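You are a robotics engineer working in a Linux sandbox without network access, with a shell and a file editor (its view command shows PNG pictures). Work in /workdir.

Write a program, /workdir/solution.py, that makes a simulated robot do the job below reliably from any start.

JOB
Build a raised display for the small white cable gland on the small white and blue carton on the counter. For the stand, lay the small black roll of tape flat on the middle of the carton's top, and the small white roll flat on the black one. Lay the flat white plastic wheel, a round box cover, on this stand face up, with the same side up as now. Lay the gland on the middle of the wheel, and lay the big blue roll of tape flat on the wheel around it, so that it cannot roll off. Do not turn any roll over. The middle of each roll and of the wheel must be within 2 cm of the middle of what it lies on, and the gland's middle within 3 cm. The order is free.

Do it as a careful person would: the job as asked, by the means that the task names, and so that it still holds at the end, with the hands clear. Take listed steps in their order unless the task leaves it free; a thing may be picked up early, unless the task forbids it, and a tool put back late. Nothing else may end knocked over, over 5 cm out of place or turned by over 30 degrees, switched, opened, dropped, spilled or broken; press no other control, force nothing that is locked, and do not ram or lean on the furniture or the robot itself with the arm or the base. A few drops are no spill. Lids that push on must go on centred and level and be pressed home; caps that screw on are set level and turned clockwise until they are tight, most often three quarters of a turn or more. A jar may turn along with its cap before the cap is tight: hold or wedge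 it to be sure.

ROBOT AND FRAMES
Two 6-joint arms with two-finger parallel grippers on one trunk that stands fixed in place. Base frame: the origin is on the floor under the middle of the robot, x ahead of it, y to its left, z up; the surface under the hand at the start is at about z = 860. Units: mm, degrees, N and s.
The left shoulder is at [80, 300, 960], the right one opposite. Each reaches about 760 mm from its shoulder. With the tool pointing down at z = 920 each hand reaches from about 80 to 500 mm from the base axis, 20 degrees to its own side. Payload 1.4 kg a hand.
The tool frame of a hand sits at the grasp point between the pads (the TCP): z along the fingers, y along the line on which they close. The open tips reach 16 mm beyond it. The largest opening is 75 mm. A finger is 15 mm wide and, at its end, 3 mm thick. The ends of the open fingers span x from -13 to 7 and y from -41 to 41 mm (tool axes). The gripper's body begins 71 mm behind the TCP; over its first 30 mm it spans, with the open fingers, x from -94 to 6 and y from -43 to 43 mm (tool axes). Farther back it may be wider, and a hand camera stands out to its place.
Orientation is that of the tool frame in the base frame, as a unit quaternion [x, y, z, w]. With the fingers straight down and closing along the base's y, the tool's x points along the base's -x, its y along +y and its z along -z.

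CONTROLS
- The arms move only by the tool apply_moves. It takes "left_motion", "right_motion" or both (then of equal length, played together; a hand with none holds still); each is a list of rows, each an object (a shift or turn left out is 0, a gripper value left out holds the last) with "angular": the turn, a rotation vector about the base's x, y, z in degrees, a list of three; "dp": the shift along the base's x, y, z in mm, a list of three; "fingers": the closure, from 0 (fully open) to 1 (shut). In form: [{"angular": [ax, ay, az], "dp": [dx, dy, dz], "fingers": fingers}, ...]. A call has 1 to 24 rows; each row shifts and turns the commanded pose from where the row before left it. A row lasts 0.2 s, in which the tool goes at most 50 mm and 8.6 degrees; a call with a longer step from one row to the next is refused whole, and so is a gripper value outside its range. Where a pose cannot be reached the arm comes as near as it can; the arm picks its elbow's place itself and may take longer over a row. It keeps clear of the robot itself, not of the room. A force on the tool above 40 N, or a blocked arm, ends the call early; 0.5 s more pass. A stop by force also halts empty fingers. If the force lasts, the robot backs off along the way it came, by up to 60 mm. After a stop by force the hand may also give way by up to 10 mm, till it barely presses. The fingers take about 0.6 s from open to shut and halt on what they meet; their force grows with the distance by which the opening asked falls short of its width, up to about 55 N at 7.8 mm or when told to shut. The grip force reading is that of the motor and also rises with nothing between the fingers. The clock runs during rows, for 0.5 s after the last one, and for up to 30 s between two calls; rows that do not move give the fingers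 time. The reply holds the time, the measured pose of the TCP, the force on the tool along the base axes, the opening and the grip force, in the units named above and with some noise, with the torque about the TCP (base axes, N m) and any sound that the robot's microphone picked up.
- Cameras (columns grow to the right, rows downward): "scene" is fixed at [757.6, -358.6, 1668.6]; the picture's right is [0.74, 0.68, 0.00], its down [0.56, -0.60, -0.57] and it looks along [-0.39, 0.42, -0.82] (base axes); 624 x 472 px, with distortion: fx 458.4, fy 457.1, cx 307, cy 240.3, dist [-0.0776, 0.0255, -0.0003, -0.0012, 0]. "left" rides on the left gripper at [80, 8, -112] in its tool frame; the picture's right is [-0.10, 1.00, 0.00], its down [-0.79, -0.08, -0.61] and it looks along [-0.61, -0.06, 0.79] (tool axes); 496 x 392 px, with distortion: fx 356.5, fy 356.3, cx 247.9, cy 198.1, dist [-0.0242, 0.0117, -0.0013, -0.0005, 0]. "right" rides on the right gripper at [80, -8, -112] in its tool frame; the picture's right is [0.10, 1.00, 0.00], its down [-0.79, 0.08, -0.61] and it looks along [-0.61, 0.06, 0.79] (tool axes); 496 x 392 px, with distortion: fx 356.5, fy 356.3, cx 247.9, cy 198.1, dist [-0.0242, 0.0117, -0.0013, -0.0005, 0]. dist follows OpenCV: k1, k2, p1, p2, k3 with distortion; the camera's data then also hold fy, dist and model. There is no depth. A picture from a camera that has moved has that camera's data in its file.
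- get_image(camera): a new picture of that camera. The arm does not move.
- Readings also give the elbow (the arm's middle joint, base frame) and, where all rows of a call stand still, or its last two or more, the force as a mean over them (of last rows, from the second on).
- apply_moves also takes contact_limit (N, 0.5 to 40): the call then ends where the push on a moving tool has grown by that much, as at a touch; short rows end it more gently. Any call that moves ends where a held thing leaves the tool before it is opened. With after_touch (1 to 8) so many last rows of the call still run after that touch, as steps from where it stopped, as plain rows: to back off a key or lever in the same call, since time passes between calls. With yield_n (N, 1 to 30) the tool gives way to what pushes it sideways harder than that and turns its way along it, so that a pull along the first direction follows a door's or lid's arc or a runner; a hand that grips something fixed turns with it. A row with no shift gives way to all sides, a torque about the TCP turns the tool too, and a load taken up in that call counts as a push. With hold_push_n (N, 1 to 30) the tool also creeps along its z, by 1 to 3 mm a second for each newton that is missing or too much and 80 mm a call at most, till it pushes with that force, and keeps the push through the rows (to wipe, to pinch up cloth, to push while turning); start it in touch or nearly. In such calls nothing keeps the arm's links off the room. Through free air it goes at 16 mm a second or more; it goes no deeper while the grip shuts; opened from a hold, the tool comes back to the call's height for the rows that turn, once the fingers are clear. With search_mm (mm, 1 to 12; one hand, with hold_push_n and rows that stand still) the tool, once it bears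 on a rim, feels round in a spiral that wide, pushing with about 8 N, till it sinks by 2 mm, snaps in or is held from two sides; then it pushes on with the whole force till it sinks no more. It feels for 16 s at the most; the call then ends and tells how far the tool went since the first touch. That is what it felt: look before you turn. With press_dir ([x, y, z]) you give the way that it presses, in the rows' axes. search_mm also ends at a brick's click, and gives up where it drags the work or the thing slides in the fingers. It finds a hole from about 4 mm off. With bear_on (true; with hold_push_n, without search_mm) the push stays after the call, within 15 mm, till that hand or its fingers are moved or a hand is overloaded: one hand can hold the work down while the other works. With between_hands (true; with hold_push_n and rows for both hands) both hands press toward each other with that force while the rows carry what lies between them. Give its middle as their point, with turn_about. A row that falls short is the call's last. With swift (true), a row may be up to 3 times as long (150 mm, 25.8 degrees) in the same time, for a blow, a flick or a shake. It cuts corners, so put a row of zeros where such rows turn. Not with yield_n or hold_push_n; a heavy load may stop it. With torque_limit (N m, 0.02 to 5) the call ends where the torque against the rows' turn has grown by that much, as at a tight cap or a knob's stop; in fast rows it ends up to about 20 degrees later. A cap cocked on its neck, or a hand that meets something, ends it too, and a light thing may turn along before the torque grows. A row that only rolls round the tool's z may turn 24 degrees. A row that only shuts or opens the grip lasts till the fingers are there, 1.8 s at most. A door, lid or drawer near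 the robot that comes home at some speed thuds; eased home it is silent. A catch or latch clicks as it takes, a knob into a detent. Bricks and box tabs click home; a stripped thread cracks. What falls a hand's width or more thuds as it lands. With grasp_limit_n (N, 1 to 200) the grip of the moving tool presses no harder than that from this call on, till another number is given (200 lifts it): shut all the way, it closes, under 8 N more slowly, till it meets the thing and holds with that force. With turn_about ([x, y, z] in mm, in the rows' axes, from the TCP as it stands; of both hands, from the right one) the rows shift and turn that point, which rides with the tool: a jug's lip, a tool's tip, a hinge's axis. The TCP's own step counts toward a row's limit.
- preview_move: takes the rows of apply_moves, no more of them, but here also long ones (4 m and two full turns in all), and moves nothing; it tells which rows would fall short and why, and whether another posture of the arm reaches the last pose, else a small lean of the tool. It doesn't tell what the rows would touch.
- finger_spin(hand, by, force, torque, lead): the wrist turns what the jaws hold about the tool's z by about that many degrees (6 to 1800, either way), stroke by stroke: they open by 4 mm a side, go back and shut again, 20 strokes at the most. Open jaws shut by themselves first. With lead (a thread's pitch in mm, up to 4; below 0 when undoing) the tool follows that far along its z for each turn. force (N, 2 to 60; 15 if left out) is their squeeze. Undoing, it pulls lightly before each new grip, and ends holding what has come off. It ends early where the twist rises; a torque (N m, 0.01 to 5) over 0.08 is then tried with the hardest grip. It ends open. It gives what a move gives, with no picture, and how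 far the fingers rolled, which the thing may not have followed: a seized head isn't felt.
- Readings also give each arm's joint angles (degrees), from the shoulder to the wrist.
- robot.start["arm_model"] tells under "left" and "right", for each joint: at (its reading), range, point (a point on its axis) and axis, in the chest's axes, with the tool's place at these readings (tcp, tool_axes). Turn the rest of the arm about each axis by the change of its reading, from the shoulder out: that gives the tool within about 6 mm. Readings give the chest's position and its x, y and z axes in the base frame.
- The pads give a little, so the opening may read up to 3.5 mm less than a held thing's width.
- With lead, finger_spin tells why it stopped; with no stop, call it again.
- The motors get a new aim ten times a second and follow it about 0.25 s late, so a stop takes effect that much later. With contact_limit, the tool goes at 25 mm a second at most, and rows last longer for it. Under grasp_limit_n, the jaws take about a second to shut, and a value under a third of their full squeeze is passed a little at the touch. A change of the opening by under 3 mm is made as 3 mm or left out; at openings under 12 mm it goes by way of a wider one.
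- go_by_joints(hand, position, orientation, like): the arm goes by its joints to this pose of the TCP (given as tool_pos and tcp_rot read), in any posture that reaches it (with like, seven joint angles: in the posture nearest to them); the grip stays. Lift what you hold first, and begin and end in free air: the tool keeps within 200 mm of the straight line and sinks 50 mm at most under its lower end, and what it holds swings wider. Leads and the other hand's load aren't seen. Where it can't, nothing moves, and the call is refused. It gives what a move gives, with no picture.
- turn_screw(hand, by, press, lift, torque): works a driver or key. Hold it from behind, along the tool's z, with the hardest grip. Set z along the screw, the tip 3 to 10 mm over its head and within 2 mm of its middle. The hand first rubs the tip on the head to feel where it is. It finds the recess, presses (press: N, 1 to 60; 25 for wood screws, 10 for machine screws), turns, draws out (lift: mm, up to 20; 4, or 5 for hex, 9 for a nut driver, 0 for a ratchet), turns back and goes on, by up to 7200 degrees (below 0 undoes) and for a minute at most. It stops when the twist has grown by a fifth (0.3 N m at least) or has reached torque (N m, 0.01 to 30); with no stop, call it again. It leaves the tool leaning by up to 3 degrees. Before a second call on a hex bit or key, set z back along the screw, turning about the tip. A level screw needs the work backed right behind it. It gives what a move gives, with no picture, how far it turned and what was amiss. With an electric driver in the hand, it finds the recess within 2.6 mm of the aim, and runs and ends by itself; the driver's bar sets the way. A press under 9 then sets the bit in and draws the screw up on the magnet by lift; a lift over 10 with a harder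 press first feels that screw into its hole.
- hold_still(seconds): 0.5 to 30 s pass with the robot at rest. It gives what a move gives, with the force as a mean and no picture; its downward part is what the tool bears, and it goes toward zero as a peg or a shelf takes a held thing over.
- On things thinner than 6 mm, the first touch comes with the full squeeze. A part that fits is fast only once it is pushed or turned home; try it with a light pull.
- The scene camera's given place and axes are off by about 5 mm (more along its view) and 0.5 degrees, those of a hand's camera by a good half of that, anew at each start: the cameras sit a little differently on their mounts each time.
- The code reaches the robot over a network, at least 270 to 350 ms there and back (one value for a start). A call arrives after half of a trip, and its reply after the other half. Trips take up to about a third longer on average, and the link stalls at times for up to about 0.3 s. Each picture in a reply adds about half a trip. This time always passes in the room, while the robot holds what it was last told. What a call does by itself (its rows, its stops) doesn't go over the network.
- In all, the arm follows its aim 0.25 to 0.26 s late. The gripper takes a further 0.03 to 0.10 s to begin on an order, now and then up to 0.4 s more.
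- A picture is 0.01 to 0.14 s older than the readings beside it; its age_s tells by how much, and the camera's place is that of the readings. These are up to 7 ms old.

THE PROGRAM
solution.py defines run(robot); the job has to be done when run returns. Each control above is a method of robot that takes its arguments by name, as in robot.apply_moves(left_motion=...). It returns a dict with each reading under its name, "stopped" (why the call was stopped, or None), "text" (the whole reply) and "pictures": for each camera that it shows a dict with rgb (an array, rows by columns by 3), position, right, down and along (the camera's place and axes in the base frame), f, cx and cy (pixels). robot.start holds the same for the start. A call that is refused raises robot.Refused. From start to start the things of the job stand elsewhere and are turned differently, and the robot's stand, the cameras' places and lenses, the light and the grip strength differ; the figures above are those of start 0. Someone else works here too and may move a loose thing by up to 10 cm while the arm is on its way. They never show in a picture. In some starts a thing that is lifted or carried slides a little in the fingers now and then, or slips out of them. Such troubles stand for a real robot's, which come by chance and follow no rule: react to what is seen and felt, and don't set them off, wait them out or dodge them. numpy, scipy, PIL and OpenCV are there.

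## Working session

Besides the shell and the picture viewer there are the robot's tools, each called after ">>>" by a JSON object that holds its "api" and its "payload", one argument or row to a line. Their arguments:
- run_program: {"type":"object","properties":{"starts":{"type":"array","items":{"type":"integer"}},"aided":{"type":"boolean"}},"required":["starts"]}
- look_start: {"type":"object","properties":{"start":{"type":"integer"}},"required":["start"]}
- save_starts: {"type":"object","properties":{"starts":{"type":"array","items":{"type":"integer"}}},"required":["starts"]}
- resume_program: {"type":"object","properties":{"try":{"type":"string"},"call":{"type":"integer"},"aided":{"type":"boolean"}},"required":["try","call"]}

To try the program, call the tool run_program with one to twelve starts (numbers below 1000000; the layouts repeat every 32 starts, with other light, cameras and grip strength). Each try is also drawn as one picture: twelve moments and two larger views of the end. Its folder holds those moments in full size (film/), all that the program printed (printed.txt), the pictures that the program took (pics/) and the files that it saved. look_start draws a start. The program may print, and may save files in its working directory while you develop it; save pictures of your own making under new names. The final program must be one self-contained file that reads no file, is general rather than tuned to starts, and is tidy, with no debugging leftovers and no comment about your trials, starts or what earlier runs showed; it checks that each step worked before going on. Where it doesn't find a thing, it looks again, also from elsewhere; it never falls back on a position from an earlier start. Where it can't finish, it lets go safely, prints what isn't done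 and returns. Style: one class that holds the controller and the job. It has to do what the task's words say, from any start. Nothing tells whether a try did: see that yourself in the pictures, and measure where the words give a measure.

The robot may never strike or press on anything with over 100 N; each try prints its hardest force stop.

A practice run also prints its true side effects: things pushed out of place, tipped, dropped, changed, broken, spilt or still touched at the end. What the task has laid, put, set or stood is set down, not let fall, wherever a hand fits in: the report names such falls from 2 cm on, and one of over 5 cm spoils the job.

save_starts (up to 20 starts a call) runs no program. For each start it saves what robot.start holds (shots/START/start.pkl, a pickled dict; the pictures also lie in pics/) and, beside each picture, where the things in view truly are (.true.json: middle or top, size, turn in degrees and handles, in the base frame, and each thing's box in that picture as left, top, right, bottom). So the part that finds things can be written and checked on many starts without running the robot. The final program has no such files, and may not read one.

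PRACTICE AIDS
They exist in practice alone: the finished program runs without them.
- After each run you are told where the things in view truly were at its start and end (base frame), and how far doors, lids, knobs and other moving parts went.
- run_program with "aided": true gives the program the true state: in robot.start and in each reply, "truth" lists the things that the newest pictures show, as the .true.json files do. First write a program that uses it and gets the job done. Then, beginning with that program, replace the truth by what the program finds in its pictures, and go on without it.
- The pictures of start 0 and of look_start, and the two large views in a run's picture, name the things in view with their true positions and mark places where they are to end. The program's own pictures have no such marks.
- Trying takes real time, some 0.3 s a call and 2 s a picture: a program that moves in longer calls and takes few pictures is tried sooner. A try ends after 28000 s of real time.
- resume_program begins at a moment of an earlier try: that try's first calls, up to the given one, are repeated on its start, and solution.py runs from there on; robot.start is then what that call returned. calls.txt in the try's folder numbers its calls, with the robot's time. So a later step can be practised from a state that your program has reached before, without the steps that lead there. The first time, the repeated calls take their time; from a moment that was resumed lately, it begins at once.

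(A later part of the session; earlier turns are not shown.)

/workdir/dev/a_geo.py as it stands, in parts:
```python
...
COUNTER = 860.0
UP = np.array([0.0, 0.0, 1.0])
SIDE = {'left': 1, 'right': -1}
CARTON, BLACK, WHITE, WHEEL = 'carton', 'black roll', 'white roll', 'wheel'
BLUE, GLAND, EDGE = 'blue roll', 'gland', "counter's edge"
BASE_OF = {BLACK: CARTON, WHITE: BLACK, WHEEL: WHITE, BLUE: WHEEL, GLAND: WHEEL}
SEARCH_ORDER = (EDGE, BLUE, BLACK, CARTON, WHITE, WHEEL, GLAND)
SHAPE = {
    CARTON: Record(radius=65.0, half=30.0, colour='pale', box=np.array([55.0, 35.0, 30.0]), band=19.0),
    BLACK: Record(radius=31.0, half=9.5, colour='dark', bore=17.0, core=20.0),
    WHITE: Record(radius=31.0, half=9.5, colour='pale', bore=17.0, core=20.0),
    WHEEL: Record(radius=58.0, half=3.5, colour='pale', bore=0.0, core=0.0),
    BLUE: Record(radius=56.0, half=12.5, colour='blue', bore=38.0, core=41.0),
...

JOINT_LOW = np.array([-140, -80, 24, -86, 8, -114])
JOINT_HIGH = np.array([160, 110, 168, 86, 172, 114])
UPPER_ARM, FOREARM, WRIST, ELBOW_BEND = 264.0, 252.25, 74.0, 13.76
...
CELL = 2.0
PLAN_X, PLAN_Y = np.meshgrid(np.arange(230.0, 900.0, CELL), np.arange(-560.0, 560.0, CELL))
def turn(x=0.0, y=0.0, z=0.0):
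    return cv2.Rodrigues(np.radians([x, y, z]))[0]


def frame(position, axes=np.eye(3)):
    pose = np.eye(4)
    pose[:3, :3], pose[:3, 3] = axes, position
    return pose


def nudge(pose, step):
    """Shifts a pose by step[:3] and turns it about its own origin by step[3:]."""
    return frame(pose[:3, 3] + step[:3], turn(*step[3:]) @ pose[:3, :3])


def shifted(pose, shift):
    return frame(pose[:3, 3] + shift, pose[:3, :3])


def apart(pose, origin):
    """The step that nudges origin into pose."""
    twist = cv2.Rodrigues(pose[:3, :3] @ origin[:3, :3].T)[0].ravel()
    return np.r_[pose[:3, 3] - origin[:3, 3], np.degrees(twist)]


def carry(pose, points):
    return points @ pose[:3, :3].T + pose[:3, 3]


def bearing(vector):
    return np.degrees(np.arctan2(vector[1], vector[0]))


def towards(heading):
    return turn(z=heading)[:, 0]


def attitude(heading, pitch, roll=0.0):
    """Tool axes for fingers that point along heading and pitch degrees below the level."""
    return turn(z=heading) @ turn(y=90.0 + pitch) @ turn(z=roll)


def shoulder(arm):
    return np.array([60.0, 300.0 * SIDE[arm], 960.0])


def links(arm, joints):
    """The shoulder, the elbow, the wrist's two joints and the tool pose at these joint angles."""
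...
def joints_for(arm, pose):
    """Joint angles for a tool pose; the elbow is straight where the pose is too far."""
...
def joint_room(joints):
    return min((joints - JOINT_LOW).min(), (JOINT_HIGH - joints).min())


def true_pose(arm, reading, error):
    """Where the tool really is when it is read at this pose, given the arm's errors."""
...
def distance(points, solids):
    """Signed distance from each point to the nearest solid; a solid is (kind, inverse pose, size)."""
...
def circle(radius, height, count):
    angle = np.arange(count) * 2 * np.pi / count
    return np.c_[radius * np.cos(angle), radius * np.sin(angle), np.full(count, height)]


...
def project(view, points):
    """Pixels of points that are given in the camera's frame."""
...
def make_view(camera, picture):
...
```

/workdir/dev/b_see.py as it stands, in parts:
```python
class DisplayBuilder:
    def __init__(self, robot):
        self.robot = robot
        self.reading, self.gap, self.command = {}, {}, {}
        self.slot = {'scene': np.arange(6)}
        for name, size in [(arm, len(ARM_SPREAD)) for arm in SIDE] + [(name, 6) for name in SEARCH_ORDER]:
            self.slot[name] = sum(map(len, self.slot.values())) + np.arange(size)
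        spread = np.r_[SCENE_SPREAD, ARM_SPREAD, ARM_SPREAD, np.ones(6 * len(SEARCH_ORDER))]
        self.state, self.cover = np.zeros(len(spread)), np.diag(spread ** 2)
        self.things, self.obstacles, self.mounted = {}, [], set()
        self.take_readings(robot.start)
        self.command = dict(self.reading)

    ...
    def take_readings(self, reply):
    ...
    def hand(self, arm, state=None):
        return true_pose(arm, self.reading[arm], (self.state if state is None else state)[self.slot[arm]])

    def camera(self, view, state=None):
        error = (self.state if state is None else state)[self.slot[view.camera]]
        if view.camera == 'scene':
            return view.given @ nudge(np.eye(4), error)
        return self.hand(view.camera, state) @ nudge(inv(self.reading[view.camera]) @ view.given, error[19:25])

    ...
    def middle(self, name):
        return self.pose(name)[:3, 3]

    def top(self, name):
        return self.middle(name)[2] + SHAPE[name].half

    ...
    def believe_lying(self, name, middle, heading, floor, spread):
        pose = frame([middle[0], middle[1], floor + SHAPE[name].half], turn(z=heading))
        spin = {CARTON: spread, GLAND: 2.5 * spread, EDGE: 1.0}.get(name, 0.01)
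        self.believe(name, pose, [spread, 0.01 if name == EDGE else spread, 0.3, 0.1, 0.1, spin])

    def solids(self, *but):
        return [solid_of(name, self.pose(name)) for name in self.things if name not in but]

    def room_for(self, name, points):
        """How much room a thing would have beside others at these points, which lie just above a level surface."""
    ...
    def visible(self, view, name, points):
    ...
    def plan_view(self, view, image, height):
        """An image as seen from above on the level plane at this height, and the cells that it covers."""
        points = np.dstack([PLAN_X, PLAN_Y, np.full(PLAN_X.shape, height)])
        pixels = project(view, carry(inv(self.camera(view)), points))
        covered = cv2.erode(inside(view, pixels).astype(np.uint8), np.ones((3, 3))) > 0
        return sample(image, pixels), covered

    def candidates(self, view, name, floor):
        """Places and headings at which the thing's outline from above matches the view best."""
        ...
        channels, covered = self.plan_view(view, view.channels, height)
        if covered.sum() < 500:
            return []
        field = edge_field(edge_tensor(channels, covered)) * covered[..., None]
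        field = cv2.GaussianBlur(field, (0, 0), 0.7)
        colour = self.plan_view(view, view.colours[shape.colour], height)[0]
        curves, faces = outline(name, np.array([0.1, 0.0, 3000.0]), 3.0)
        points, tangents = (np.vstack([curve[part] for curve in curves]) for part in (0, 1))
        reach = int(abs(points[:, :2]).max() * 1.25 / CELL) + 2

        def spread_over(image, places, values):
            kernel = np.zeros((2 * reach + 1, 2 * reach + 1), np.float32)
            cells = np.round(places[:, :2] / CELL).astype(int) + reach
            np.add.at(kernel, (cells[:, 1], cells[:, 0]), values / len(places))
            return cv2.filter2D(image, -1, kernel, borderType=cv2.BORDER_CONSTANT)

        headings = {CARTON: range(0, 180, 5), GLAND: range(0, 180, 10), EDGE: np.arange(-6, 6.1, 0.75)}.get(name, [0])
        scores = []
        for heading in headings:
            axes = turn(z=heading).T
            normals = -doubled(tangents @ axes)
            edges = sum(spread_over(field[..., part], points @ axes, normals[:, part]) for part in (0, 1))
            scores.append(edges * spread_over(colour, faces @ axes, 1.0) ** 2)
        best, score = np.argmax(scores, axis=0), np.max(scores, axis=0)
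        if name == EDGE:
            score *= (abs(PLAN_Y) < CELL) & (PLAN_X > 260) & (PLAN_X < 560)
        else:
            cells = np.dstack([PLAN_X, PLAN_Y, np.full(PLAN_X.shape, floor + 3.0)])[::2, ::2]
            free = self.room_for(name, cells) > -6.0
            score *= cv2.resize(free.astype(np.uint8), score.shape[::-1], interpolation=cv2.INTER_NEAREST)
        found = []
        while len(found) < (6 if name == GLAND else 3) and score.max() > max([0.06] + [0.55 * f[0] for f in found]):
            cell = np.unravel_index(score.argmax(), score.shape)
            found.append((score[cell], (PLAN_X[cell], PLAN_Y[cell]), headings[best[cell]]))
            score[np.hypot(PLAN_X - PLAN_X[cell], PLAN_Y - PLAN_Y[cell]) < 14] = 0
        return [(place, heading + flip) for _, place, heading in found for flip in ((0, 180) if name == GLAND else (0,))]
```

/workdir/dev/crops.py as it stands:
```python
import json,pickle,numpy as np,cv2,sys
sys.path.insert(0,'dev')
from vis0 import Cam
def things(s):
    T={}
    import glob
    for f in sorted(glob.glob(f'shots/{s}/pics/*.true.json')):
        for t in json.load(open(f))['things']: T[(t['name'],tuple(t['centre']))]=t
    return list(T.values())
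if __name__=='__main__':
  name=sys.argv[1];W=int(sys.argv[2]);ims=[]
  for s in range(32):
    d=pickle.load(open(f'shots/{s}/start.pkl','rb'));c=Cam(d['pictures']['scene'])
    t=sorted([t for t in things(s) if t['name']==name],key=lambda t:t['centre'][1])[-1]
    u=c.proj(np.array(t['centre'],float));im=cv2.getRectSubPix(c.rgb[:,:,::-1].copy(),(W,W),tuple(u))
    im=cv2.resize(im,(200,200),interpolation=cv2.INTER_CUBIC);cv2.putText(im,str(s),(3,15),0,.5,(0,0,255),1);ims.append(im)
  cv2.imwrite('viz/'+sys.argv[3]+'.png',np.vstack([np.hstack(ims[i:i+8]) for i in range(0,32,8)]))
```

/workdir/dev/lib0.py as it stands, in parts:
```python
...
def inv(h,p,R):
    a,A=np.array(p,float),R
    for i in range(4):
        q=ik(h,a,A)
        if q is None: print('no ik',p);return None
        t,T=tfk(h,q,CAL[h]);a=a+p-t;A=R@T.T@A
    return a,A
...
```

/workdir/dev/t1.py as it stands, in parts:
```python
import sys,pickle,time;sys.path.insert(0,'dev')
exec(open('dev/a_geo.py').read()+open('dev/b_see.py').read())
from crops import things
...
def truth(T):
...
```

```bash
cd /workdir; python - <<'E'
s=open('dev/b_see.py').read()
s=s.replace("""            scores.append(edges * spread_over(colour, faces @ axes, 1.0) ** 2)
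""","""            scores.append(edges * spread_over(colour, faces @ axes, 1.0) ** 2)
            if name == GLAND:
                around = [faces + [0, 17, 0], faces - [0, 17, 0], circle(3, 0, 6) + [44, 0, 0], circle(3, 0, 6) - [44, 0, 0]]
                whiteness = [spread_over(channels[..., 1], patch @ axes, 1.0) for patch in [faces] + around]
                scores[-1] *= np.clip((whiteness[0] - np.max(whiteness[1:], axis=0) - 0.02) / 0.03, 0, 1)
""")
s=s.replace("reach = int(abs(points[:, :2]).max() * 1.25 / CELL) + 2","reach = int((abs(points[:, :2]).max() + 20.0) / CELL)")
s=s.replace("(6 if name == GLAND else 3)","3")
s=s.replace("""        return [(place, heading + flip) for _, place, heading in found for flip in ((0, 180) if name == GLAND else (0,))]
""","""        return [(place, heading, floor) for _, place, heading in found]

    def adopt(self, view, name, places, least):
        \"\"\"Tries a thing at other places and keeps the best of them if it scores at least that much.\"\"\"
        kept = self.things.get(name), self.state, self.cover
        best, merit = None, 0.0
        for (place, heading, floor), flip in product(places, (0, 180) if name == GLAND else (0,)):
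            self.state, self.cover = kept[1].copy(), kept[2].copy()
            self.believe_lying(name, place, heading + flip, floor, 3.0)
            fit = self.fit(view, name)
            if fit and fit.share > 0.4 and fit.score > least and fit.score * fit.share ** 0.3 > merit:
                best, merit = (self.things[name], fit.state, fit.cover), fit.score * fit.share ** 0.3
        self.things[name], self.state, self.cover = best or kept
        if self.things[name] is None:
            del self.things[name]
        return best is not None

    def find(self, view, name, least):
        \"\"\"Searches a view for a thing: on the counter and, once it has been handled, on the stand too.\"\"\"
        floors = {COUNTER}
        if name in self.handled:
            floors |= {round(self.top(base)) for base in BASE_OF.values() if base != name and base in self.things
                       and not self.things[base].holder and self.top(base) > COUNTER + 40}
        if not self.adopt(view, name, [place for floor in floors for place in self.candidates(view, name, floor)], least):
            return False
        if name == EDGE:
            self.cover[self.slot[EDGE][0], self.slot[EDGE][0]] += 12.0 ** 2
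        return True

    def follow(self, view, name):
        \"\"\"Updates a thing's pose from a view. Tells whether it was seen, and notes if it should have been.\"\"\"
        thing, fit = self.things[name], self.fit(view, name)
        if name == EDGE and self.camera(view)[0, 3] < self.middle(EDGE)[0] + 10.0:
            return False
        if name == GLAND and fit and not thing.holder and view.camera in SIDE:
            pose = self.pose(name)
            here = pose[:3, 3], bearing(pose[:, 0]), pose[2, 3] - SHAPE[name].half
            if self.adopt(view, name, [here], max(fit.score + 0.08, GOOD_FIT)):
                return True
        if fit and fit.score > GOOD_FIT + 0.2 * (1 - fit.share):
            self.state, self.cover, thing.sure = fit.state, fit.cover, True
            return True
        if fit and fit.share > 0.5 and name != EDGE:
            thing.sure = False
        if not thing.sure and not thing.holder:
            return self.find(view, name, max(GOOD_FIT, fit.score if fit else 0.0) + 0.1)
        return False

    def look(self, camera):
        \"\"\"Takes a picture and learns from it all that it shows. The view's `seen` names those things.\"\"\"
        view = make_view(camera, self.robot.get_image(camera=camera)['pictures'][camera])
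        if camera in SIDE and camera not in self.mounted and self.gap[camera] > OPEN - 3:
            fit = self.fit(view, camera)
            if fit and fit.score > 0.6:
                self.state, self.cover = fit.state, fit.cover
                self.mounted.add(camera)
        first = {name: self.fit(view, name) for name in self.things if name != EDGE}
        order = sorted(first, key=lambda name: -first[name].score * first[name].share ** 0.5 if first[name] else 0)
        view.seen = {name for name in order + [EDGE] if name in self.things and self.follow(view, name)}
        for name in SEARCH_ORDER:
            if name not in self.things and (EDGE in self.things or name == EDGE):
                view.seen |= {name} if self.find(view, name, GOOD_FIT + (0.0 if name == GLAND else 0.1)) else set()
        return view

    def map_obstacles(self, view):
        \"\"\"Takes the dark patches on the counter that no known thing explains for boxes to keep clear of.\"\"\"
        dark, covered = self.plan_view(view, view.colours['dark'], COUNTER + 20.0)
        dark = (dark > 0.5) & covered & (PLAN_X > self.middle(EDGE)[0] + 15.0)
        for name in self.things.keys() - {EDGE}:
            shape = SHAPE[name]
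            rims = np.vstack([circle(shape.radius + 8.0, end * shape.half, 16) for end in (-1, 1)])
            pixels = project(view, carry(inv(self.camera(view)) @ self.pose(name), rims))
            covering = cv2.fillConvexPoly(np.zeros(view.size[::-1], np.uint8), cv2.convexHull(pixels.astype(np.int32)), 1)
            dark &= self.plan_view(view, covering, COUNTER + 20.0)[0] == 0
        dark = cv2.morphologyEx(dark.astype(np.uint8), cv2.MORPH_CLOSE, np.ones((7, 7)))
        self.obstacles = []
        for contour in cv2.findContours(dark, cv2.RETR_EXTERNAL, cv2.CHAIN_APPROX_SIMPLE)[0]:
            centre, size, angle = cv2.minAreaRect(contour)
            place = np.r_[np.array(centre) * CELL + [PLAN_X[0, 0], PLAN_Y[0, 0]], COUNTER]
            if cv2.contourArea(contour) * CELL ** 2 > 800 and self.visible(view, EDGE, place[None] + 20.0 * UP)[0]:
                half = np.array(size) * CELL / 2
                self.obstacles.append(('box', inv(frame(place, turn(z=angle))), (*half, np.clip(half.min(), 25.0, 70.0))))
""")
s=s.replace("self.things, self.obstacles, self.mounted = {}, [], set()","self.things, self.obstacles, self.mounted, self.handled = {}, [], set(), set()")
open('dev/b_see.py','w').write(s)
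s=open('dev/a_geo.py').read()
s=s.replace("""
JOINT_LOW =""","""GOOD_FIT = 0.42

# How each thing is held: the opening on the way to it, the squeeze, the openings that tell that it is held,
# how much wider the fingers go to release it and how far it may lean as it is set down.
OPEN = 75.0
GRIP = {
    BLACK: Record(opening=OPEN, force=30.0, held=(52.0, 66.0), release=OPEN, lean=12),
    WHITE: Record(opening=OPEN, force=30.0, held=(52.0, 66.0), release=OPEN, lean=12),
    WHEEL: Record(opening=56.0, force=25.0, held=(2.5, 16.0), release=32.0, lean=0),
    BLUE: Record(opening=46.0, force=40.0, held=(12.0, 32.0), release=20.0, lean=3),
    GLAND: Record(opening=40.0, force=25.0, held=(10.0, 23.0), release=12.0, lean=18),
}
HOVER = 35.0
WHEEL_INSET = 21.0
PARK = np.array([-45.0, -5.0, 100.0, 65.0, 90.0, 0.0])

# The hand's shape for clearance checks: points on a finger (y counted from the pad) and balls (x, y, z, radius).
FINGER_POINTS = np.array([(x, y, z) for x, thick, z in (
    (3, 2.5, 16), (-6, 2.5, 15), (7, 4, 9), (-13, 4, 4), (7, 6, 0), (8, 7.5, -8), (8, 10, -15), (8, 13, -22),
    (8, 16, -30), (8, 20, -39), (8, 24, -48), (8, 24, -62), (-25, 8, -12), (-50, 20, -45)) for y in (0, thick)])
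HAND_BALLS = np.array([(x, y, z, 0.0) for x, y, z in product((6, -44, -94), (-43, 0, 43), (-71, -101))]
                      + [(-44, 0, -125, 34), (20, 0, -122, 7), (50, 5, -118, 7), (82, 8, -114, 14)])
TRUNK = ('box', np.array([[1, 0, 0, -60], [0, 1, 0, 0], [0, 0, 1, -840], [0, 0, 0, 1.0]]), (130.0, 420.0, 30.0))

JOINT_LOW =""",1)
open('dev/a_geo.py','w').write(s)
E
cat > dev/c_act.py <<'E'

    # ---------------------------------------------------------------- moving

    def held_by(self, arm):
        return next((name for name, thing in self.things.items() if thing.holder == arm), None)

    def grip_on(self, name):
        """The pose of a held thing in the tool frame."""
        return nudge(self.things[name].pose, self.state[self.slot[name]])

    def aim(self, arm, pose, rounds=3):
        """The pose to be read when the tool truly is at this one."""
        reading = pose
        for _ in range(rounds):
            reading = nudge(reading, apart(pose, true_pose(arm, reading, self.state[self.slot[arm]])))
        return reading

    def within_reach(self, arm, pose):
        """The pose, drawn in towards the shoulder and leant as far as the joints demand."""
        inward = -towards(bearing(pose[:3, 3] - shoulder(arm)))
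        for _ in range(60):
            joints = joints_for(arm, self.aim(arm, pose, 2))
            if joints[2] > JOINT_LOW[2] + 2:
                break
            pose = shifted(pose, 3.0 * inward)
        if joint_room(joints) >= 0:
            return pose
        return true_pose(arm, links(arm, np.clip(joints, JOINT_LOW, JOINT_HIGH))[-1], self.state[self.slot[arm]])

    def rows_along(self, arm, commands):
        steps = [apart(after, before) for before, after in zip([self.command[arm]] + commands, commands)]
        return [{'dp': step[:3].tolist(), 'angular': step[3:].tolist()} for step in steps]

    def play(self, arm, commands, gap=None, **options):
        """Runs through the commanded poses, and fails if the arm is stopped or loses what it holds."""
        rows = self.rows_along(arm, commands + commands[-1:])
        if gap is not None:
            rows[0]['fingers'] = float(np.clip(1 - gap / OPEN, 0, 1))
        for first in range(0, len(rows), 24):
            reply = self.robot.apply_moves(**{arm + '_motion': rows[first:first + 24]}, **options)
            self.take_readings(reply)
            self.command[arm] = commands[min(first + 23, len(commands) - 1)]
            name, cut = self.held_by(arm), reply['stopped'] or 'out of reach' in reply['text']
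            if cut:
                self.command[arm] = self.reading[arm]
            if name and self.gap[arm] < GRIP[name].held[0]:
                self.lose(name)
            if cut:
                raise RuntimeError(f"the {arm} arm stopped short: {reply['stopped'] or 'out of reach'}")

    def lose(self, name):
        pose = self.pose(name)
        self.believe_lying(name, pose[:3, 3], bearing(pose[:, 0]), COUNTER, 3.0)
        del self.things[name]
        raise RuntimeError(f'the {name} slipped out of the fingers')

    def steer(self, arm, command, speed, **options):
        """Moves the commanded pose in a straight line, by at most `speed` mm a row."""
        start = self.command[arm]
        step = apart(command, start)
        count = int(max(norm(step[:3]) / speed, norm(step[3:]) / 4.0)) + 1
        self.play(arm, [nudge(start, step * part) for part in np.arange(1, count + 1) / count], **options)

    def glide(self, arm, pose, speed=10.0):
        """A short straight move that carries the arm's present lag along."""
        self.steer(arm, nudge(self.command[arm], apart(self.aim(arm, pose), self.reading[arm])), speed)

    def rise(self, arm, height, speed=10.0):
        self.steer(arm, self.aim(arm, self.within_reach(arm, shifted(self.hand(arm), height * UP))), speed)

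    def settle(self, arm, pose, tolerance=1.2, tries=6, axes=np.ones(6)):
        """Works against the joints' friction till the tool is at the pose; gives the distance that is left."""
        goal, before = self.aim(arm, pose), None
        for attempt in range(tries + 1):
            error = apart(goal, self.reading[arm]) * axes
            if attempt == tries or (abs(error[:3]).max() < tolerance and norm(error[3:]) < tolerance):
                return norm(error[:3])
            stuck = before is not None and norm(error - before) < 0.3 * norm(error)
            lead = apart(self.command[arm], goal) + (1.3 if stuck else 0.75) * error
            command = nudge(goal, np.clip(lead, [-14] * 3 + [-3] * 3, [14, 14, 20] + [3] * 3))
            if joint_room(joints_for(arm, command)) < -4:
                return norm(error[:3])
            self.steer(arm, command, 6.0)
            before = error

    def set_fingers(self, arm, gap, **options):
        self.play(arm, [self.command[arm]] * 4, gap, **options)

    def clearance(self, arm, poses, gap, touched=(), load=None):
        """Per tool pose, the room between the arm and all else. Fingers and load may touch the named things."""
        held = load and load[0]
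        others = self.solids(held, *touched) + self.obstacles
        near = np.vstack([(FINGER_POINTS + [0, gap / 2, 0]) * [1, side, 1] for side in (-1, 1)])
        if held:
            shape = SHAPE[held]
            rim = circle(shape.radius, -shape.half, 20) * [1, shape.half / shape.radius if held == GLAND else 1, 1]
            near = np.vstack([near, carry(load[1], np.vstack([rim, rim * [0.5, 0.5, 1]]))])
        balls, radii = [], np.r_[HAND_BALLS[:, 3], 42.0, 42.0, 38.0, 36.0]
        for pose in poses:
            _, elbow, knuckle, wrist, _ = links(arm, joints_for(arm, pose))
            balls.append(np.vstack([carry(pose, HAND_BALLS[:, :3] * [1, SIDE[arm], 1]), wrist, knuckle,
                                    0.75 * knuckle + 0.25 * elbow, (knuckle + elbow) / 2]))
        room = distance(np.array(balls), self.solids(held) + self.obstacles) - radii
        return np.minimum(room.min(1), distance(np.array([carry(pose, near) for pose in poses]), others).min(1))

    def swing(self, arm, start, end):
        """Commanded poses that take the joints evenly from one to the other."""
        first, last = joints_for(arm, start), joints_for(arm, end)
        count = 1
        while True:
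            poses = [links(arm, joints)[-1] for joints in np.linspace(first, last, count + 1)]
            steps = np.array([apart(after, before) for before, after in zip(poses, poses[1:])])
            longest = max(norm(steps[:, :3], axis=1).max() / 28.0, norm(steps[:, 3:], axis=1).max() / 6.0)
            if longest <= 1:
                return poses[1:]
            count = max(count + 1, int(count * longest))

    def travel(self, arm, goal, gap=None):
        """Goes to a pose, over all that is in the way."""
        start, name = self.hand(arm), self.held_by(arm)
        load = name and (name, self.grip_on(name))
        upper, error = max(start[2, 3], goal[2, 3]), self.state[self.slot[arm]]
        best, margin = None, -np.inf
        for level in (None, *(upper + extra for extra in (0, 25, 50, 80, 110, 150))):
            vias = [self.within_reach(arm, shifted(end, (level - end[2, 3]) * UP)) for end in (start, goal)
                    if level and level > end[2, 3] + 5]
            stops = [self.command[arm]] + [self.aim(arm, pose) for pose in vias + [goal]]
            legs = [self.swing(arm, first, last) for first, last in zip(stops, stops[1:])]
            path = [start] + [true_pose(arm, command, error) for leg in legs for command in leg]
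            room = self.clearance(arm, path, max(self.gap[arm], gap or 0), load=load)
            ends = [end_room - 3 + 0.25 * np.array([norm(pose[:3, 3] - end[:3, 3]) for pose in path])
                    for end, end_room in ((start, room[0]), (goal, room[-1]))]
            spare = (room - np.minimum(np.minimum(*ends), 28.0)).min()
            if spare > margin + 2:
                best, margin = [command for leg in legs for command in leg + leg[-1:]], spare
            if margin >= 0:
                break
        self.play(arm, best, gap)

    def park(self, arm):
        home = links(arm, PARK)[-1]
        if norm(apart(home, self.reading[arm])) > 30:
            self.travel(arm, true_pose(arm, home, self.state[self.slot[arm]]))

    # ---------------------------------------------------------------- planning

    def strain(self, arm, poses, gap, touched=(), load=None):
        """The cost of using these tool poses; infinite where one is out of reach or collides."""
        if min(joint_room(joints_for(arm, pose)) for pose in poses) < -14:
            return np.inf
        slack = min(joint_room(joints_for(arm, self.aim(arm, pose, 1))) for pose in poses)
        room = self.clearance(arm, poses, gap, touched, load).min() if slack > 0 else -1.0
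        return 0.25 * max(12.0 - slack, 0) + 0.4 * max(14.0 - room, 0) if room > 2.5 else np.inf

    def support_of(self, name):
        floor = self.middle(name)[2] - SHAPE[name].half
        return next((other for other in self.things if other != name and abs(self.top(other) - floor) < 3), EDGE)

    def grips(self, arm, name, pose):
        """Ways to take a thing that lies at this pose: (cost, kind of grip, tool pose in the thing's frame)."""
        shape, ahead = SHAPE[name], bearing(pose[:3, 3] - shoulder(arm))
        if name == WHEEL:
            for heading, pitch, around, roll in product(range(-75, 76, 15), (8, 15, 22, 30), range(-30, 31, 10), (-90, 90)):
                if abs(heading - around) <= 45 and abs(heading - ahead) <= 50 and heading * roll <= 0:
                    axes = attitude(heading, pitch, roll)
                    pad = pose[:3, 3] - 47.0 * towards(around) + 0.35 * pitch * UP
                    cost = 0.1 * pitch + 0.02 * abs(heading - around) + 0.02 * abs(heading - ahead)
                    yield cost, (pitch, roll, heading - around), inv(pose) @ frame(pad - 8.0 * axes[:, 2], axes)
            return
        headings = ahead + np.array([0, 8, -8, 18, -18, 30, -30, 45, -45, 60, -60])
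        if name == GLAND:
            headings = bearing(pose[:, 0]) + np.array([0, 12, -12, 180, 192, 168])
        for heading, pitch in product(headings, (15, 20, 25, 29, 32, 35, 37, 39, 42, 45, 50, 56, 64, 75)):
            sin, cos = np.sin(np.radians(pitch)), np.cos(np.radians(pitch))
            axes, tip = attitude(heading, pitch), max(16 * sin + 3 * cos, 9 * sin + 7 * cos)
            cost = 0.12 * abs(pitch - 45) + 0.03 * abs((heading - ahead + 180) % 360 - 180)
            if name == BLUE:
                low = np.interp(pitch, (20, 38), (12.0, 6.0))
                along = ((2 * shape.half - low - tip + 8.0 / cos) * cos / sin - 16.0) / 2
                ways = [(along, side * (shape.radius + shape.bore) / 2) for side in (-1, 1)] if pitch > 18 else []
            else:
                low, ways = 4.5, [(-6.0, 0.0)]
                cost += 3.0 * abs(axes[:, 1] @ pose[:3, 0]) / 0.2 if name == GLAND else 0.0
            for along, across in ways:
                tcp = pose[:3, 3] + along * towards(heading) + across * axes[:, 1] + (low + tip - shape.half) * UP
                yield cost, (pitch, across), inv(pose) @ frame(tcp, axes)

    def way_out(self, name, tool):
        """The poses by which the open hand leaves a thing; it comes to it the other way round."""
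        if name == WHEEL:
            tool = shifted(tool, -34.0 * towards(bearing(tool[:, 2])))
            return [tool, shifted(tool, HOVER * UP)]
        return [shifted(tool, 0.7 * HOVER * UP)]

    def grip_cost(self, arm, name, tool, support):
        poses = [tool] + self.way_out(name, tool)
        if name == WHEEL:
            return self.strain(arm, poses, GRIP[name].opening, [name]) + self.strain(arm, [tool], 24.0, [name])
        return self.strain(arm, poses, GRIP[name].opening, [support] + [name] * (name != BLUE))

    def best_laying(self, arm, name, grip, spot, base):
        """(cost, tool pose) that best sets a thing, held like this, down on a spot of its base."""
        shape, best = SHAPE[name], (np.inf, None)
        ahead, level = bearing(spot - shoulder(arm)), inv(grip)
        gap = min(OPEN, np.mean(GRIP[name].held) + GRIP[name].release)
        options = product((0, 8, -8, 18, -18, 30, -30, 45, -45), range(-GRIP[name].lean, GRIP[name].lean + 1, 3),
                          (0.0, 5.0, 10.0) if name == GLAND else (0.0,), (0.0,) if name == GLAND else (0.0, 5.0))
        priced = [(0.03 * abs(veer) + 0.45 * abs(lean) + 0.5 * lift + 0.5 * short, veer, lean, lift, short)
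                  for veer, lean, lift, short in options if lean >= -6]
        for cost, veer, lean, lift, short in sorted(priced):
            if cost >= best[0]:
                break
            height = shape.half + lift + 0.8 * shape.radius * abs(np.sin(np.radians(lean)))
            axes = turn(z=ahead + veer) @ turn(y=-lean) @ turn(z=-bearing(level[:, 2]))
            tool = frame(spot + height * UP - short * towards(ahead), axes) @ level
            poses = [tool, shifted(tool, 0.7 * HOVER * UP)] + self.way_out(name, tool)[:name == WHEEL]
            cost += self.strain(arm, poses, gap, [base], (name, grip))
            best = (cost, tool) if cost < best[0] else best
        return best

    def place_for(self, name):
        """The spot on the stand where a thing belongs."""
        return np.r_[self.middle(BLUE if name == GLAND else BASE_OF[name])[:2], self.top(BASE_OF[name])]

    def ways_to_move(self, name, spot, base, arms=SIDE, known=None):
        """Grips by which one arm takes a thing from where it lies to a spot, cheapest first: (cost, arm, grip)."""
        pose, support, ways = self.pose(name), self.support_of(name), []
        known = {} if known is None else known
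        options = sorted(((cost, arm, kind, tool) for arm in arms for cost, kind, tool in self.grips(arm, name, pose)),
                         key=lambda option: option[0])
        for cost, arm, kind, tool in options:
            if ways and name != WHEEL and cost >= min(way[0] for way in ways):
                break
            if known.get((arm, kind), 0.0) < np.inf:
                cost += self.grip_cost(arm, name, pose @ tool, support)
                if cost < np.inf and (arm, kind) not in known:
                    known[arm, kind] = self.best_laying(arm, name, inv(tool), spot, base)[0]
                if cost + known.get((arm, kind), 0.0) < np.inf:
                    ways.append((cost + known[arm, kind], arm, tool))
        return sorted(ways, key=lambda way: way[0])

    def suppose(self, name, place, question):
        """Answers a question as if the thing lay at this place on the counter, pointing away from the robot."""
        kept = self.things[name], self.state.copy(), self.cover.copy()
        self.believe_lying(name, place, 0.0, COUNTER, 1.0)
        try:
            return question()
        finally:
            self.things[name], self.state, self.cover = kept

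    def plan(self, name):
        """The arm, the grip, the spot and its base for a thing's next move: to the stand, or first to a better spot."""
        goal, known = self.place_for(name), {}
        ways = self.ways_to_move(name, goal, BASE_OF[name], known=known)
        best = (*ways[0], goal, BASE_OF[name]) if ways else (np.inf,)
        if best[0] > DETOUR:
            edge, radius = self.middle(EDGE)[0], SHAPE[name].radius
            spots = np.array([(edge + radius + x, y, COUNTER + 3.0)
                              for x, y in product((15, 50, 100, 160), range(-330, 331, 30))])
            room = np.minimum(self.room_for(name, spots), distance(spots, self.obstacles) - radius)
            spots = spots[room > 22.0] - 3.0 * UP
            for spot in sorted(spots, key=lambda spot: abs(spot[1]) + 0.3 * spot[0])[:40]:
                onward = self.suppose(name, spot, lambda: self.ways_to_move(name, goal, BASE_OF[name], known=known))
                if onward and DETOUR + onward[0][0] < best[0]:
                    there = self.ways_to_move(name, spot, EDGE)
                    if there and DETOUR + onward[0][0] + there[0][0] < best[0] and onward[0][0] < (ways or [[np.inf]])[0][0] - 2:
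                        best = (DETOUR + onward[0][0] + there[0][0], *there[0][1:], spot, EDGE)
        if best[0] == np.inf:
            raise RuntimeError(f'no way was found to move the {name}')
        return best[1:]
E
sed -i 's/^HOVER = 35.0/HOVER = 35.0\nDETOUR = 9.0/' dev/a_geo.py
cat > dev/t4.py <<'E'
import sys,pickle,time;sys.path.insert(0,'dev')
exec(open('dev/a_geo.py').read()+open('dev/b_see.py').read()+open('dev/c_act.py').read())
exec('from crops'+open('dev/t1.py').read().split('for s in map')[0].split('from crops')[1])
def desc(T): return f"h{bearing(T[:,2]):.0f} p{-np.degrees(np.arcsin(T[2,2])):.0f}"
for s in map(int,sys.argv[1:]):
    d=pickle.load(open(f'shots/{s}/start.pkl','rb'));b=DisplayBuilder(Record(start=d));TT=things(s);tr=truth(TT);t0=time.time();out=[]
    for n in SEARCH_ORDER: b.believe_lying(n,tr[n],[t['yaw'] for t in TT if t['name']=='network plug box'][0] if n==CARTON else 0,COUNTER,1.)
    W=tr[WHEEL];b.obstacles=[('box',inv(frame([W[0]+135,W[1]-286,860])),(78,28,28))]
    for n in BASE_OF:
        try:
            if n==WHEEL: b.believe_lying(n,[tr[EDGE][0]+21,W[1]],0,COUNTER,1.)
            for k in range(3):
                if n==WHEEL: c,arm,tool=b.ways_to_move(n,b.place_for(n),WHITE)[0];spot,base=b.place_for(n),WHITE
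                else: arm,tool,spot,base=b.plan(n)
                c,L=b.best_laying(arm,n,inv(tool),spot,base);g=b.grip_cost(arm,n,b.pose(n)@tool,EDGE)
                out.append(f"{n[:4]} {arm[0]} {desc(b.pose(n)@tool)} {g:.0f}>{desc(L)} {c:.0f}"+(f" via{spot[:2]}" if base==EDGE else ''))
                b.believe_lying(n,spot,bearing((L@inv(tool))[:,0]),spot[2],1.)
                if base!=EDGE: break
        except (RuntimeError,IndexError) as e:
            out.append(f'{n} FAIL');sp=b.place_for(n);b.believe_lying(n,sp,0,sp[2],1.)
    print(s,' | '.join(out),'%.0fs'%(time.time()-t0),flush=True)
E
python dev/t4.py $(seq 0 15) > /tmp/o1 2>&1 & python dev/t4.py $(seq 16 31) > /tmp/o2 2>&1; wait; cat /tmp/o1 /tmp/o2
```

```text
0 blac l h-34 p45 0>h-19 p45 0 | whit l h-0 p45 0>h-19 p45 0 | whee l h-45 p15 0>h-19 p15 0 | blue r h21 p45 3>h42 p45 0 via[461.  60.] | blue l h-31 p45 3>h-11 p45 3 | glan l h0 p45 4>h-19 p45 4 32s
1 blac l h-18 p42 0>h-26 p30 5 | whit l h-7 p29 0>h-26 p29 0 | whee l h-45 p15 0>h-26 p15 0 | blue r h8 p45 3>h14 p45 0 via[ 546. -180.] | blue r h14 p25 4>h34 p25 3 | glan l h0 p42 0>h-26 p27 14 46s
2 blac l h-32 p45 0>h-28 p45 0 | whit l h-16 p45 0>h-28 p45 0 | whee l h-45 p15 0>h-28 p15 0 | blue r h14 p42 3>h40 p42 3 | glan l h0 p45 0>h-28 p45 4 3s
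3 blac r h41 p42 0>h27 p42 0 | whit l h-2 p39 0>h-28 p39 0 | whee l h-30 p15 0>h-28 p15 0 | blue r h6 p37 3>h35 p37 3 | glan l h0 p42 0>h-28 p36 9 11s
4 blac l h-29 p42 0>h-26 p36 3 | whit l h-16 p42 0>h-26 p33 4 | whee l h-30 p15 0>h-26 p15 0 | blue r h8 p35 4>h45 p32 8 | glan l h0 p42 0>h-26 p30 12 27s
5 blac l h-12 p42 0>h-22 p33 4 | whit l h-14 p32 0>h-22 p32 0 | whee l h-45 p15 0>h-22 p15 0 | blue r h7 p45 3>h44 p45 0 via[461.  90.] | blue l h-28 p25 4>h-22 p25 3 | glan l h0 p42 0>h-22 p27 13 37s
6 blac l h-25 p45 0>h-21 p45 0 | whit l h-3 p45 0>h-21 p45 0 | whee l h-30 p15 0>h-21 p15 0 | blue r h12 p37 3>h56 p34 4 | glan l h0 p50 0>h-21 p50 3 3s
7 blac l h-22 p42 0>h-19 p36 3 | whit l h-1 p39 0>h-19 p33 3 | whee l h-30 p15 0>h-19 p15 0 | blue r h11 p45 3>h39 p45 0 via[461.  30.] | blue l h-34 p29 4>h-27 p29 3 | glan l h0 p42 0>h-19 p30 12 30s
8 blac r h34 p45 0>h22 p45 0 | whit r h44 p42 0>h22 p42 0 | whee l h-45 p15 0>h-32 p15 0 | blue r h3 p39 3>h14 p39 3 | glan r h0 p42 0>h22 p39 8 4s
9 blac l h-32 p45 0>h-27 p45 0 | whit l h-9 p45 0>h-27 p45 0 | whee l h-45 p15 0>h-27 p15 0 | blue r h15 p37 3>h33 p37 3 | glan l h0 p50 0>h-27 p50 3 2s
10 blac l h-35 p45 0>h-23 p45 0 | whit l h-17 p45 0>h-23 p45 0 | whee l h-45 p15 0>h-23 p15 0 | blue r h3 p37 3>h28 p34 4 | glan l h0 p50 0>h-23 p50 3 2s
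11 blac l h-30 p42 0>h-26 p42 0 | whit l h-1 p39 0>h-26 p39 0 | whee l h-45 p15 0>h-26 p15 0 | blue r h14 p37 3>h47 p34 5 | glan l h0 p42 0>h-26 p39 9 29s
12 blac l h-25 p37 0>h-23 p37 0 | whit l h-14 p35 0>h-23 p35 0 | whee l h-45 p15 0>h-23 p15 0 | blue r h-5 p45 3>h26 p45 0 via[546. -60.] | blue l h-37 p29 4>h-23 p29 3 | glan l h0 p42 0>h-23 p33 11 37s
13 blac l h-25 p45 0>h-18 p45 0 | whit l h-11 p45 0>h-18 p45 0 | whee l h-30 p15 0>h-18 p15 0 | blue r h13 p35 4>h23 p32 9 | glan l h0 p50 0>h-18 p50 3 22s
14 blac l h-30 p42 0>h-23 p42 0 | whit l h-8 p39 0>h-23 p39 0 | whee l h-45 p15 0>h-23 p15 0 | blue r h2 p45 3>h39 p45 0 via[461.  30.] | blue l h-34 p37 3>h-5 p37 3 | glan l h0 p42 0>h-23 p36 9 39s
15 blac l h-29 p45 0>h-29 p45 0 | whit l h-4 p42 0>h-29 p42 0 | whee l h-45 p15 0>h-29 p15 0 | blue r h4 p39 3>h29 p39 3 | glan l h0 p45 0>h-29 p42 6 3s
16 blac l h-39 p45 0>h-30 p45 0 | whit l h-23 p45 0>h-30 p45 0 | whee l h-45 p15 0>h-30 p15 0 | blue r h8 p45 3>h32 p45 3 | glan l h0 p50 0>h-30 p50 3 3s
17 blac l h-20 p45 0>h-21 p45 0 | whit l h0 p45 0>h-21 p45 0 | whee l h-30 p15 0>h-21 p15 0 | blue r h9 p39 3>h50 p39 3 | glan l h0 p50 0>h-21 p50 3 3s
18 blac l h-22 p35 0>h-25 p35 0 | whit l h1 p32 0>h-25 p32 0 | whee l h-30 p15 0>h-25 p15 0 | blue r h8 p45 3>h46 p45 0 via[461. 120.] | blue l h-24 p29 4>h-17 p29 3 | glan l h0 p42 0>h-25 p30 12 47s
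19 blac r h32 p42 0>h19 p36 3 | whit l h-10 p45 0>h-39 p45 0 via[436.   0.] | whit r h39 p35 0>h19 p35 0 | whee l h-30 p15 0>h-32 p15 0 | blue r h9 p35 4>h11 p32 4 | glan l h0 p45 0>h-48 p45 0 via[ 470. -150.] | glan r h-48 p39 0>h19 p33 9 32s
20 blac r h40 p45 0>h25 p45 0 | whit r h53 p42 0>h25 p42 0 | whee l h-45 p15 0>h-31 p15 0 | blue r h-4 p39 3>h25 p39 3 | glan l h0 p42 0>h-31 p33 11 10s
21 blac l h-29 p42 0>h-17 p36 3 | whit l h-16 p32 0>h-17 p32 0 | whee l h-45 p15 0>h-17 p15 0 | blue r h12 p45 3>h23 p45 0 via[546. -90.] | blue l h-39 p29 4>h-25 p29 3 | glan l h0 p39 1>h-17 p30 11 35s
22 blac l h-30 p45 0>h-27 p45 0 | whit l h-17 p42 0>h-27 p42 0 | whee l h-45 p15 0>h-27 p15 0 | blue r h13 p37 3>h37 p37 3 | glan l h0 p45 0>h-27 p42 7 3s
23 blac l h-36 p45 0>h-18 p45 0 | whit l h-18 p45 0>h-18 p45 0 | whee l h-45 p15 0>h-18 p15 0 | blue r h15 p45 3>h42 p45 0 via[461.  60.] | blue l h-31 p45 3>h-36 p45 3 | glan l h-12 p42 4>h-18 p45 5 40s
24 blac l h-28 p45 0>h-28 p45 0 | whit l h-9 p45 0>h-28 p45 0 | whee l h-45 p15 0>h-28 p15 0 | blue r h5 p45 3>h15 p45 3 | glan l h0 p50 0>h-28 p50 3 3s
25 blac l h-13 p45 0>h-23 p45 0 | whit l h-1 p45 0>h-23 p45 0 | whee r h30 p15 0>h34 p15 0 | blue l h-57 p37 4>h-23 p37 3 | glan l h0 p45 0>h-23 p45 4 3s
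26 blac l h-27 p25 0>h-21 p25 0 | whit l h-16 p37 3>h-21 p25 6 | whee l h-45 p15 0>h-21 p15 0 | blue r h10 p45 3>h45 p45 0 via[511. 150.] | blue l h-18 p25 4>h-39 p22 7 | glan l h0 p39 1>h-21 p21 16 37s
27 blac r h29 p42 0>h21 p42 0 | whit r h47 p39 0>h21 p39 0 | whee l h-30 p15 0>h-32 p15 0 | blue r h-3 p37 3>h13 p37 3 | glan l h0 p42 0>h-32 p24 16 10s
28 blac l h-42 p45 0>h-28 p45 0 | whit l h-5 p45 0>h-28 p45 0 | whee l h-45 p15 0>h-28 p15 0 | blue r h12 p39 3>h30 p39 3 | glan l h0 p45 0>h-28 p42 6 3s
29 blac r h45 p45 0>h23 p45 0 | whit l h-2 p39 0>h-33 p33 3 | whee l h-45 p15 0>h-33 p15 0 | blue r h2 p42 3>h15 p42 3 | glan l h0 p42 0>h-33 p30 12 11s
30 blac r h38 p32 0>h23 p32 0 | whit r h35 p32 0>h23 p32 0 | whee l h-30 p15 0>h-28 p15 0 | blue r h7 p35 4>h41 p32 9 | glan l h0 p42 0>h-28 p24 18 21s
31 blac l h-16 p45 0>h-20 p45 0 | whit l h4 p45 0>h-20 p45 0 | whee l h-30 p15 0>h-20 p15 0 | blue l h-50 p37 3>h-20 p37 3 | glan l h0 p50 0>h-20 p50 4 3s
```

```bash
cd /workdir; wc -l dev/a_geo.py dev/b_see.py dev/c_act.py; tail -32 dev/c_act.py; python - <<'E'
import pickle
L=pickle.load(open('runs/009_start2/log.pkl','rb'))
print(L[1][1]['text'][:900]);print([k for k in L[1][1]])
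E
```

```text
  399 dev/a_geo.py
  295 dev/b_see.py
  270 dev/c_act.py
  964 total
                    ways.append((cost + known[arm, kind], arm, tool))
        return sorted(ways, key=lambda way: way[0])

    def suppose(self, name, place, question):
        """Answers a question as if the thing lay at this place on the counter, pointing away from the robot."""
        kept = self.things[name], self.state.copy(), self.cover.copy()
        self.believe_lying(name, place, 0.0, COUNTER, 1.0)
        try:
            return question()
        finally:
            self.things[name], self.state, self.cover = kept

    def plan(self, name):
        """The arm, the grip, the spot and its base for a thing's next move: to the stand, or first to a better spot."""
        goal, known = self.place_for(name), {}
        ways = self.ways_to_move(name, goal, BASE_OF[name], known=known)
        best = (*ways[0], goal, BASE_OF[name]) if ways else (np.inf,)
        if best[0] > DETOUR:
            edge, radius = self.middle(EDGE)[0], SHAPE[name].radius
            spots = np.array([(edge + radius + x, y, COUNTER + 3.0)
                              for x, y in product((15, 50, 100, 160), range(-330, 331, 30))])
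            room = np.minimum(self.room_for(name, spots), distance(spots, self.obstacles) - radius)
            spots = spots[room > 22.0] - 3.0 * UP
            for spot in sorted(spots, key=lambda spot: abs(spot[1]) + 0.3 * spot[0])[:40]:
                onward = self.suppose(name, spot, lambda: self.ways_to_move(name, goal, BASE_OF[name], known=known))
                if onward and DETOUR + onward[0][0] < best[0]:
                    there = self.ways_to_move(name, spot, EDGE)
                    if there and DETOUR + onward[0][0] + there[0][0] < best[0] and onward[0][0] < (ways or [[np.inf]])[0][0] - 2:
                        best = (DETOUR + onward[0][0] + there[0][0], *there[0][1:], spot, EDGE)
        if best[0] == np.inf:
            raise RuntimeError(f'no way was found to move the {name}')
        return best[1:]
time_s: 172.7
left_tool_pos: [297.5, -111.4, 1035.8]
left_tcp_rot: [0.456, 0.788, -0.207, 0.357]
left_ft_force: [0.2, 1.0, -1.8]
left_moment: [-0.09, 0.0, -0.02]
left_finger_gap: 75.0
left_finger_force: 0.1
left_joint angles: [60.0, 11.2, 0.0, 90.7, 29.3, 89.8, -0.1]
left_elbow: [96.0, 238.0, 1219.0]
right_tool_pos: [262.6, -503.9, 1021.4]
right_tcp_rot: [0.378, 0.909, -0.066, 0.161]
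right_ft_force: [1.7, -2.2, 2.0]
right_moment: [0.0, 0.09, -0.07]
right_finger_gap: 75.0
right_finger_force: 0.2
right_joint angles: [-45.3, -5.1, 0.0, 99.9, 65.0, 89.9, -0.1]
right_elbow: [58.0, -298.1, 1222.8]
left joints allow a turn about the tool's z of: [120.0, -120.0]
chest position: [-0.1, 0.0, 959.8]
chest axes: [[1.0, 0.0, 0.0], [0.0, 1.0, 0.0], [0.0, 0.0, 1.0]]
stops so far: 1
['stopped', 'text', 'time_s', 'left_tool_pos', 'left_tcp_rot', 'left_ft_force', 'left_moment', 'left_finger_gap', 'left_finger_force', 'left_joint angles', 'left_elbow', 'right_tool_pos', 'right_tcp_rot', 'right_ft_force', 'right_moment', 'right_finger_gap', 'right_finger_force', 'right_joint angles', 'right_elbow', "left joints allow a turn about the tool's z of", 'chest position', 'chest axes', 'stops so far', 'truth', 'pictures']
```

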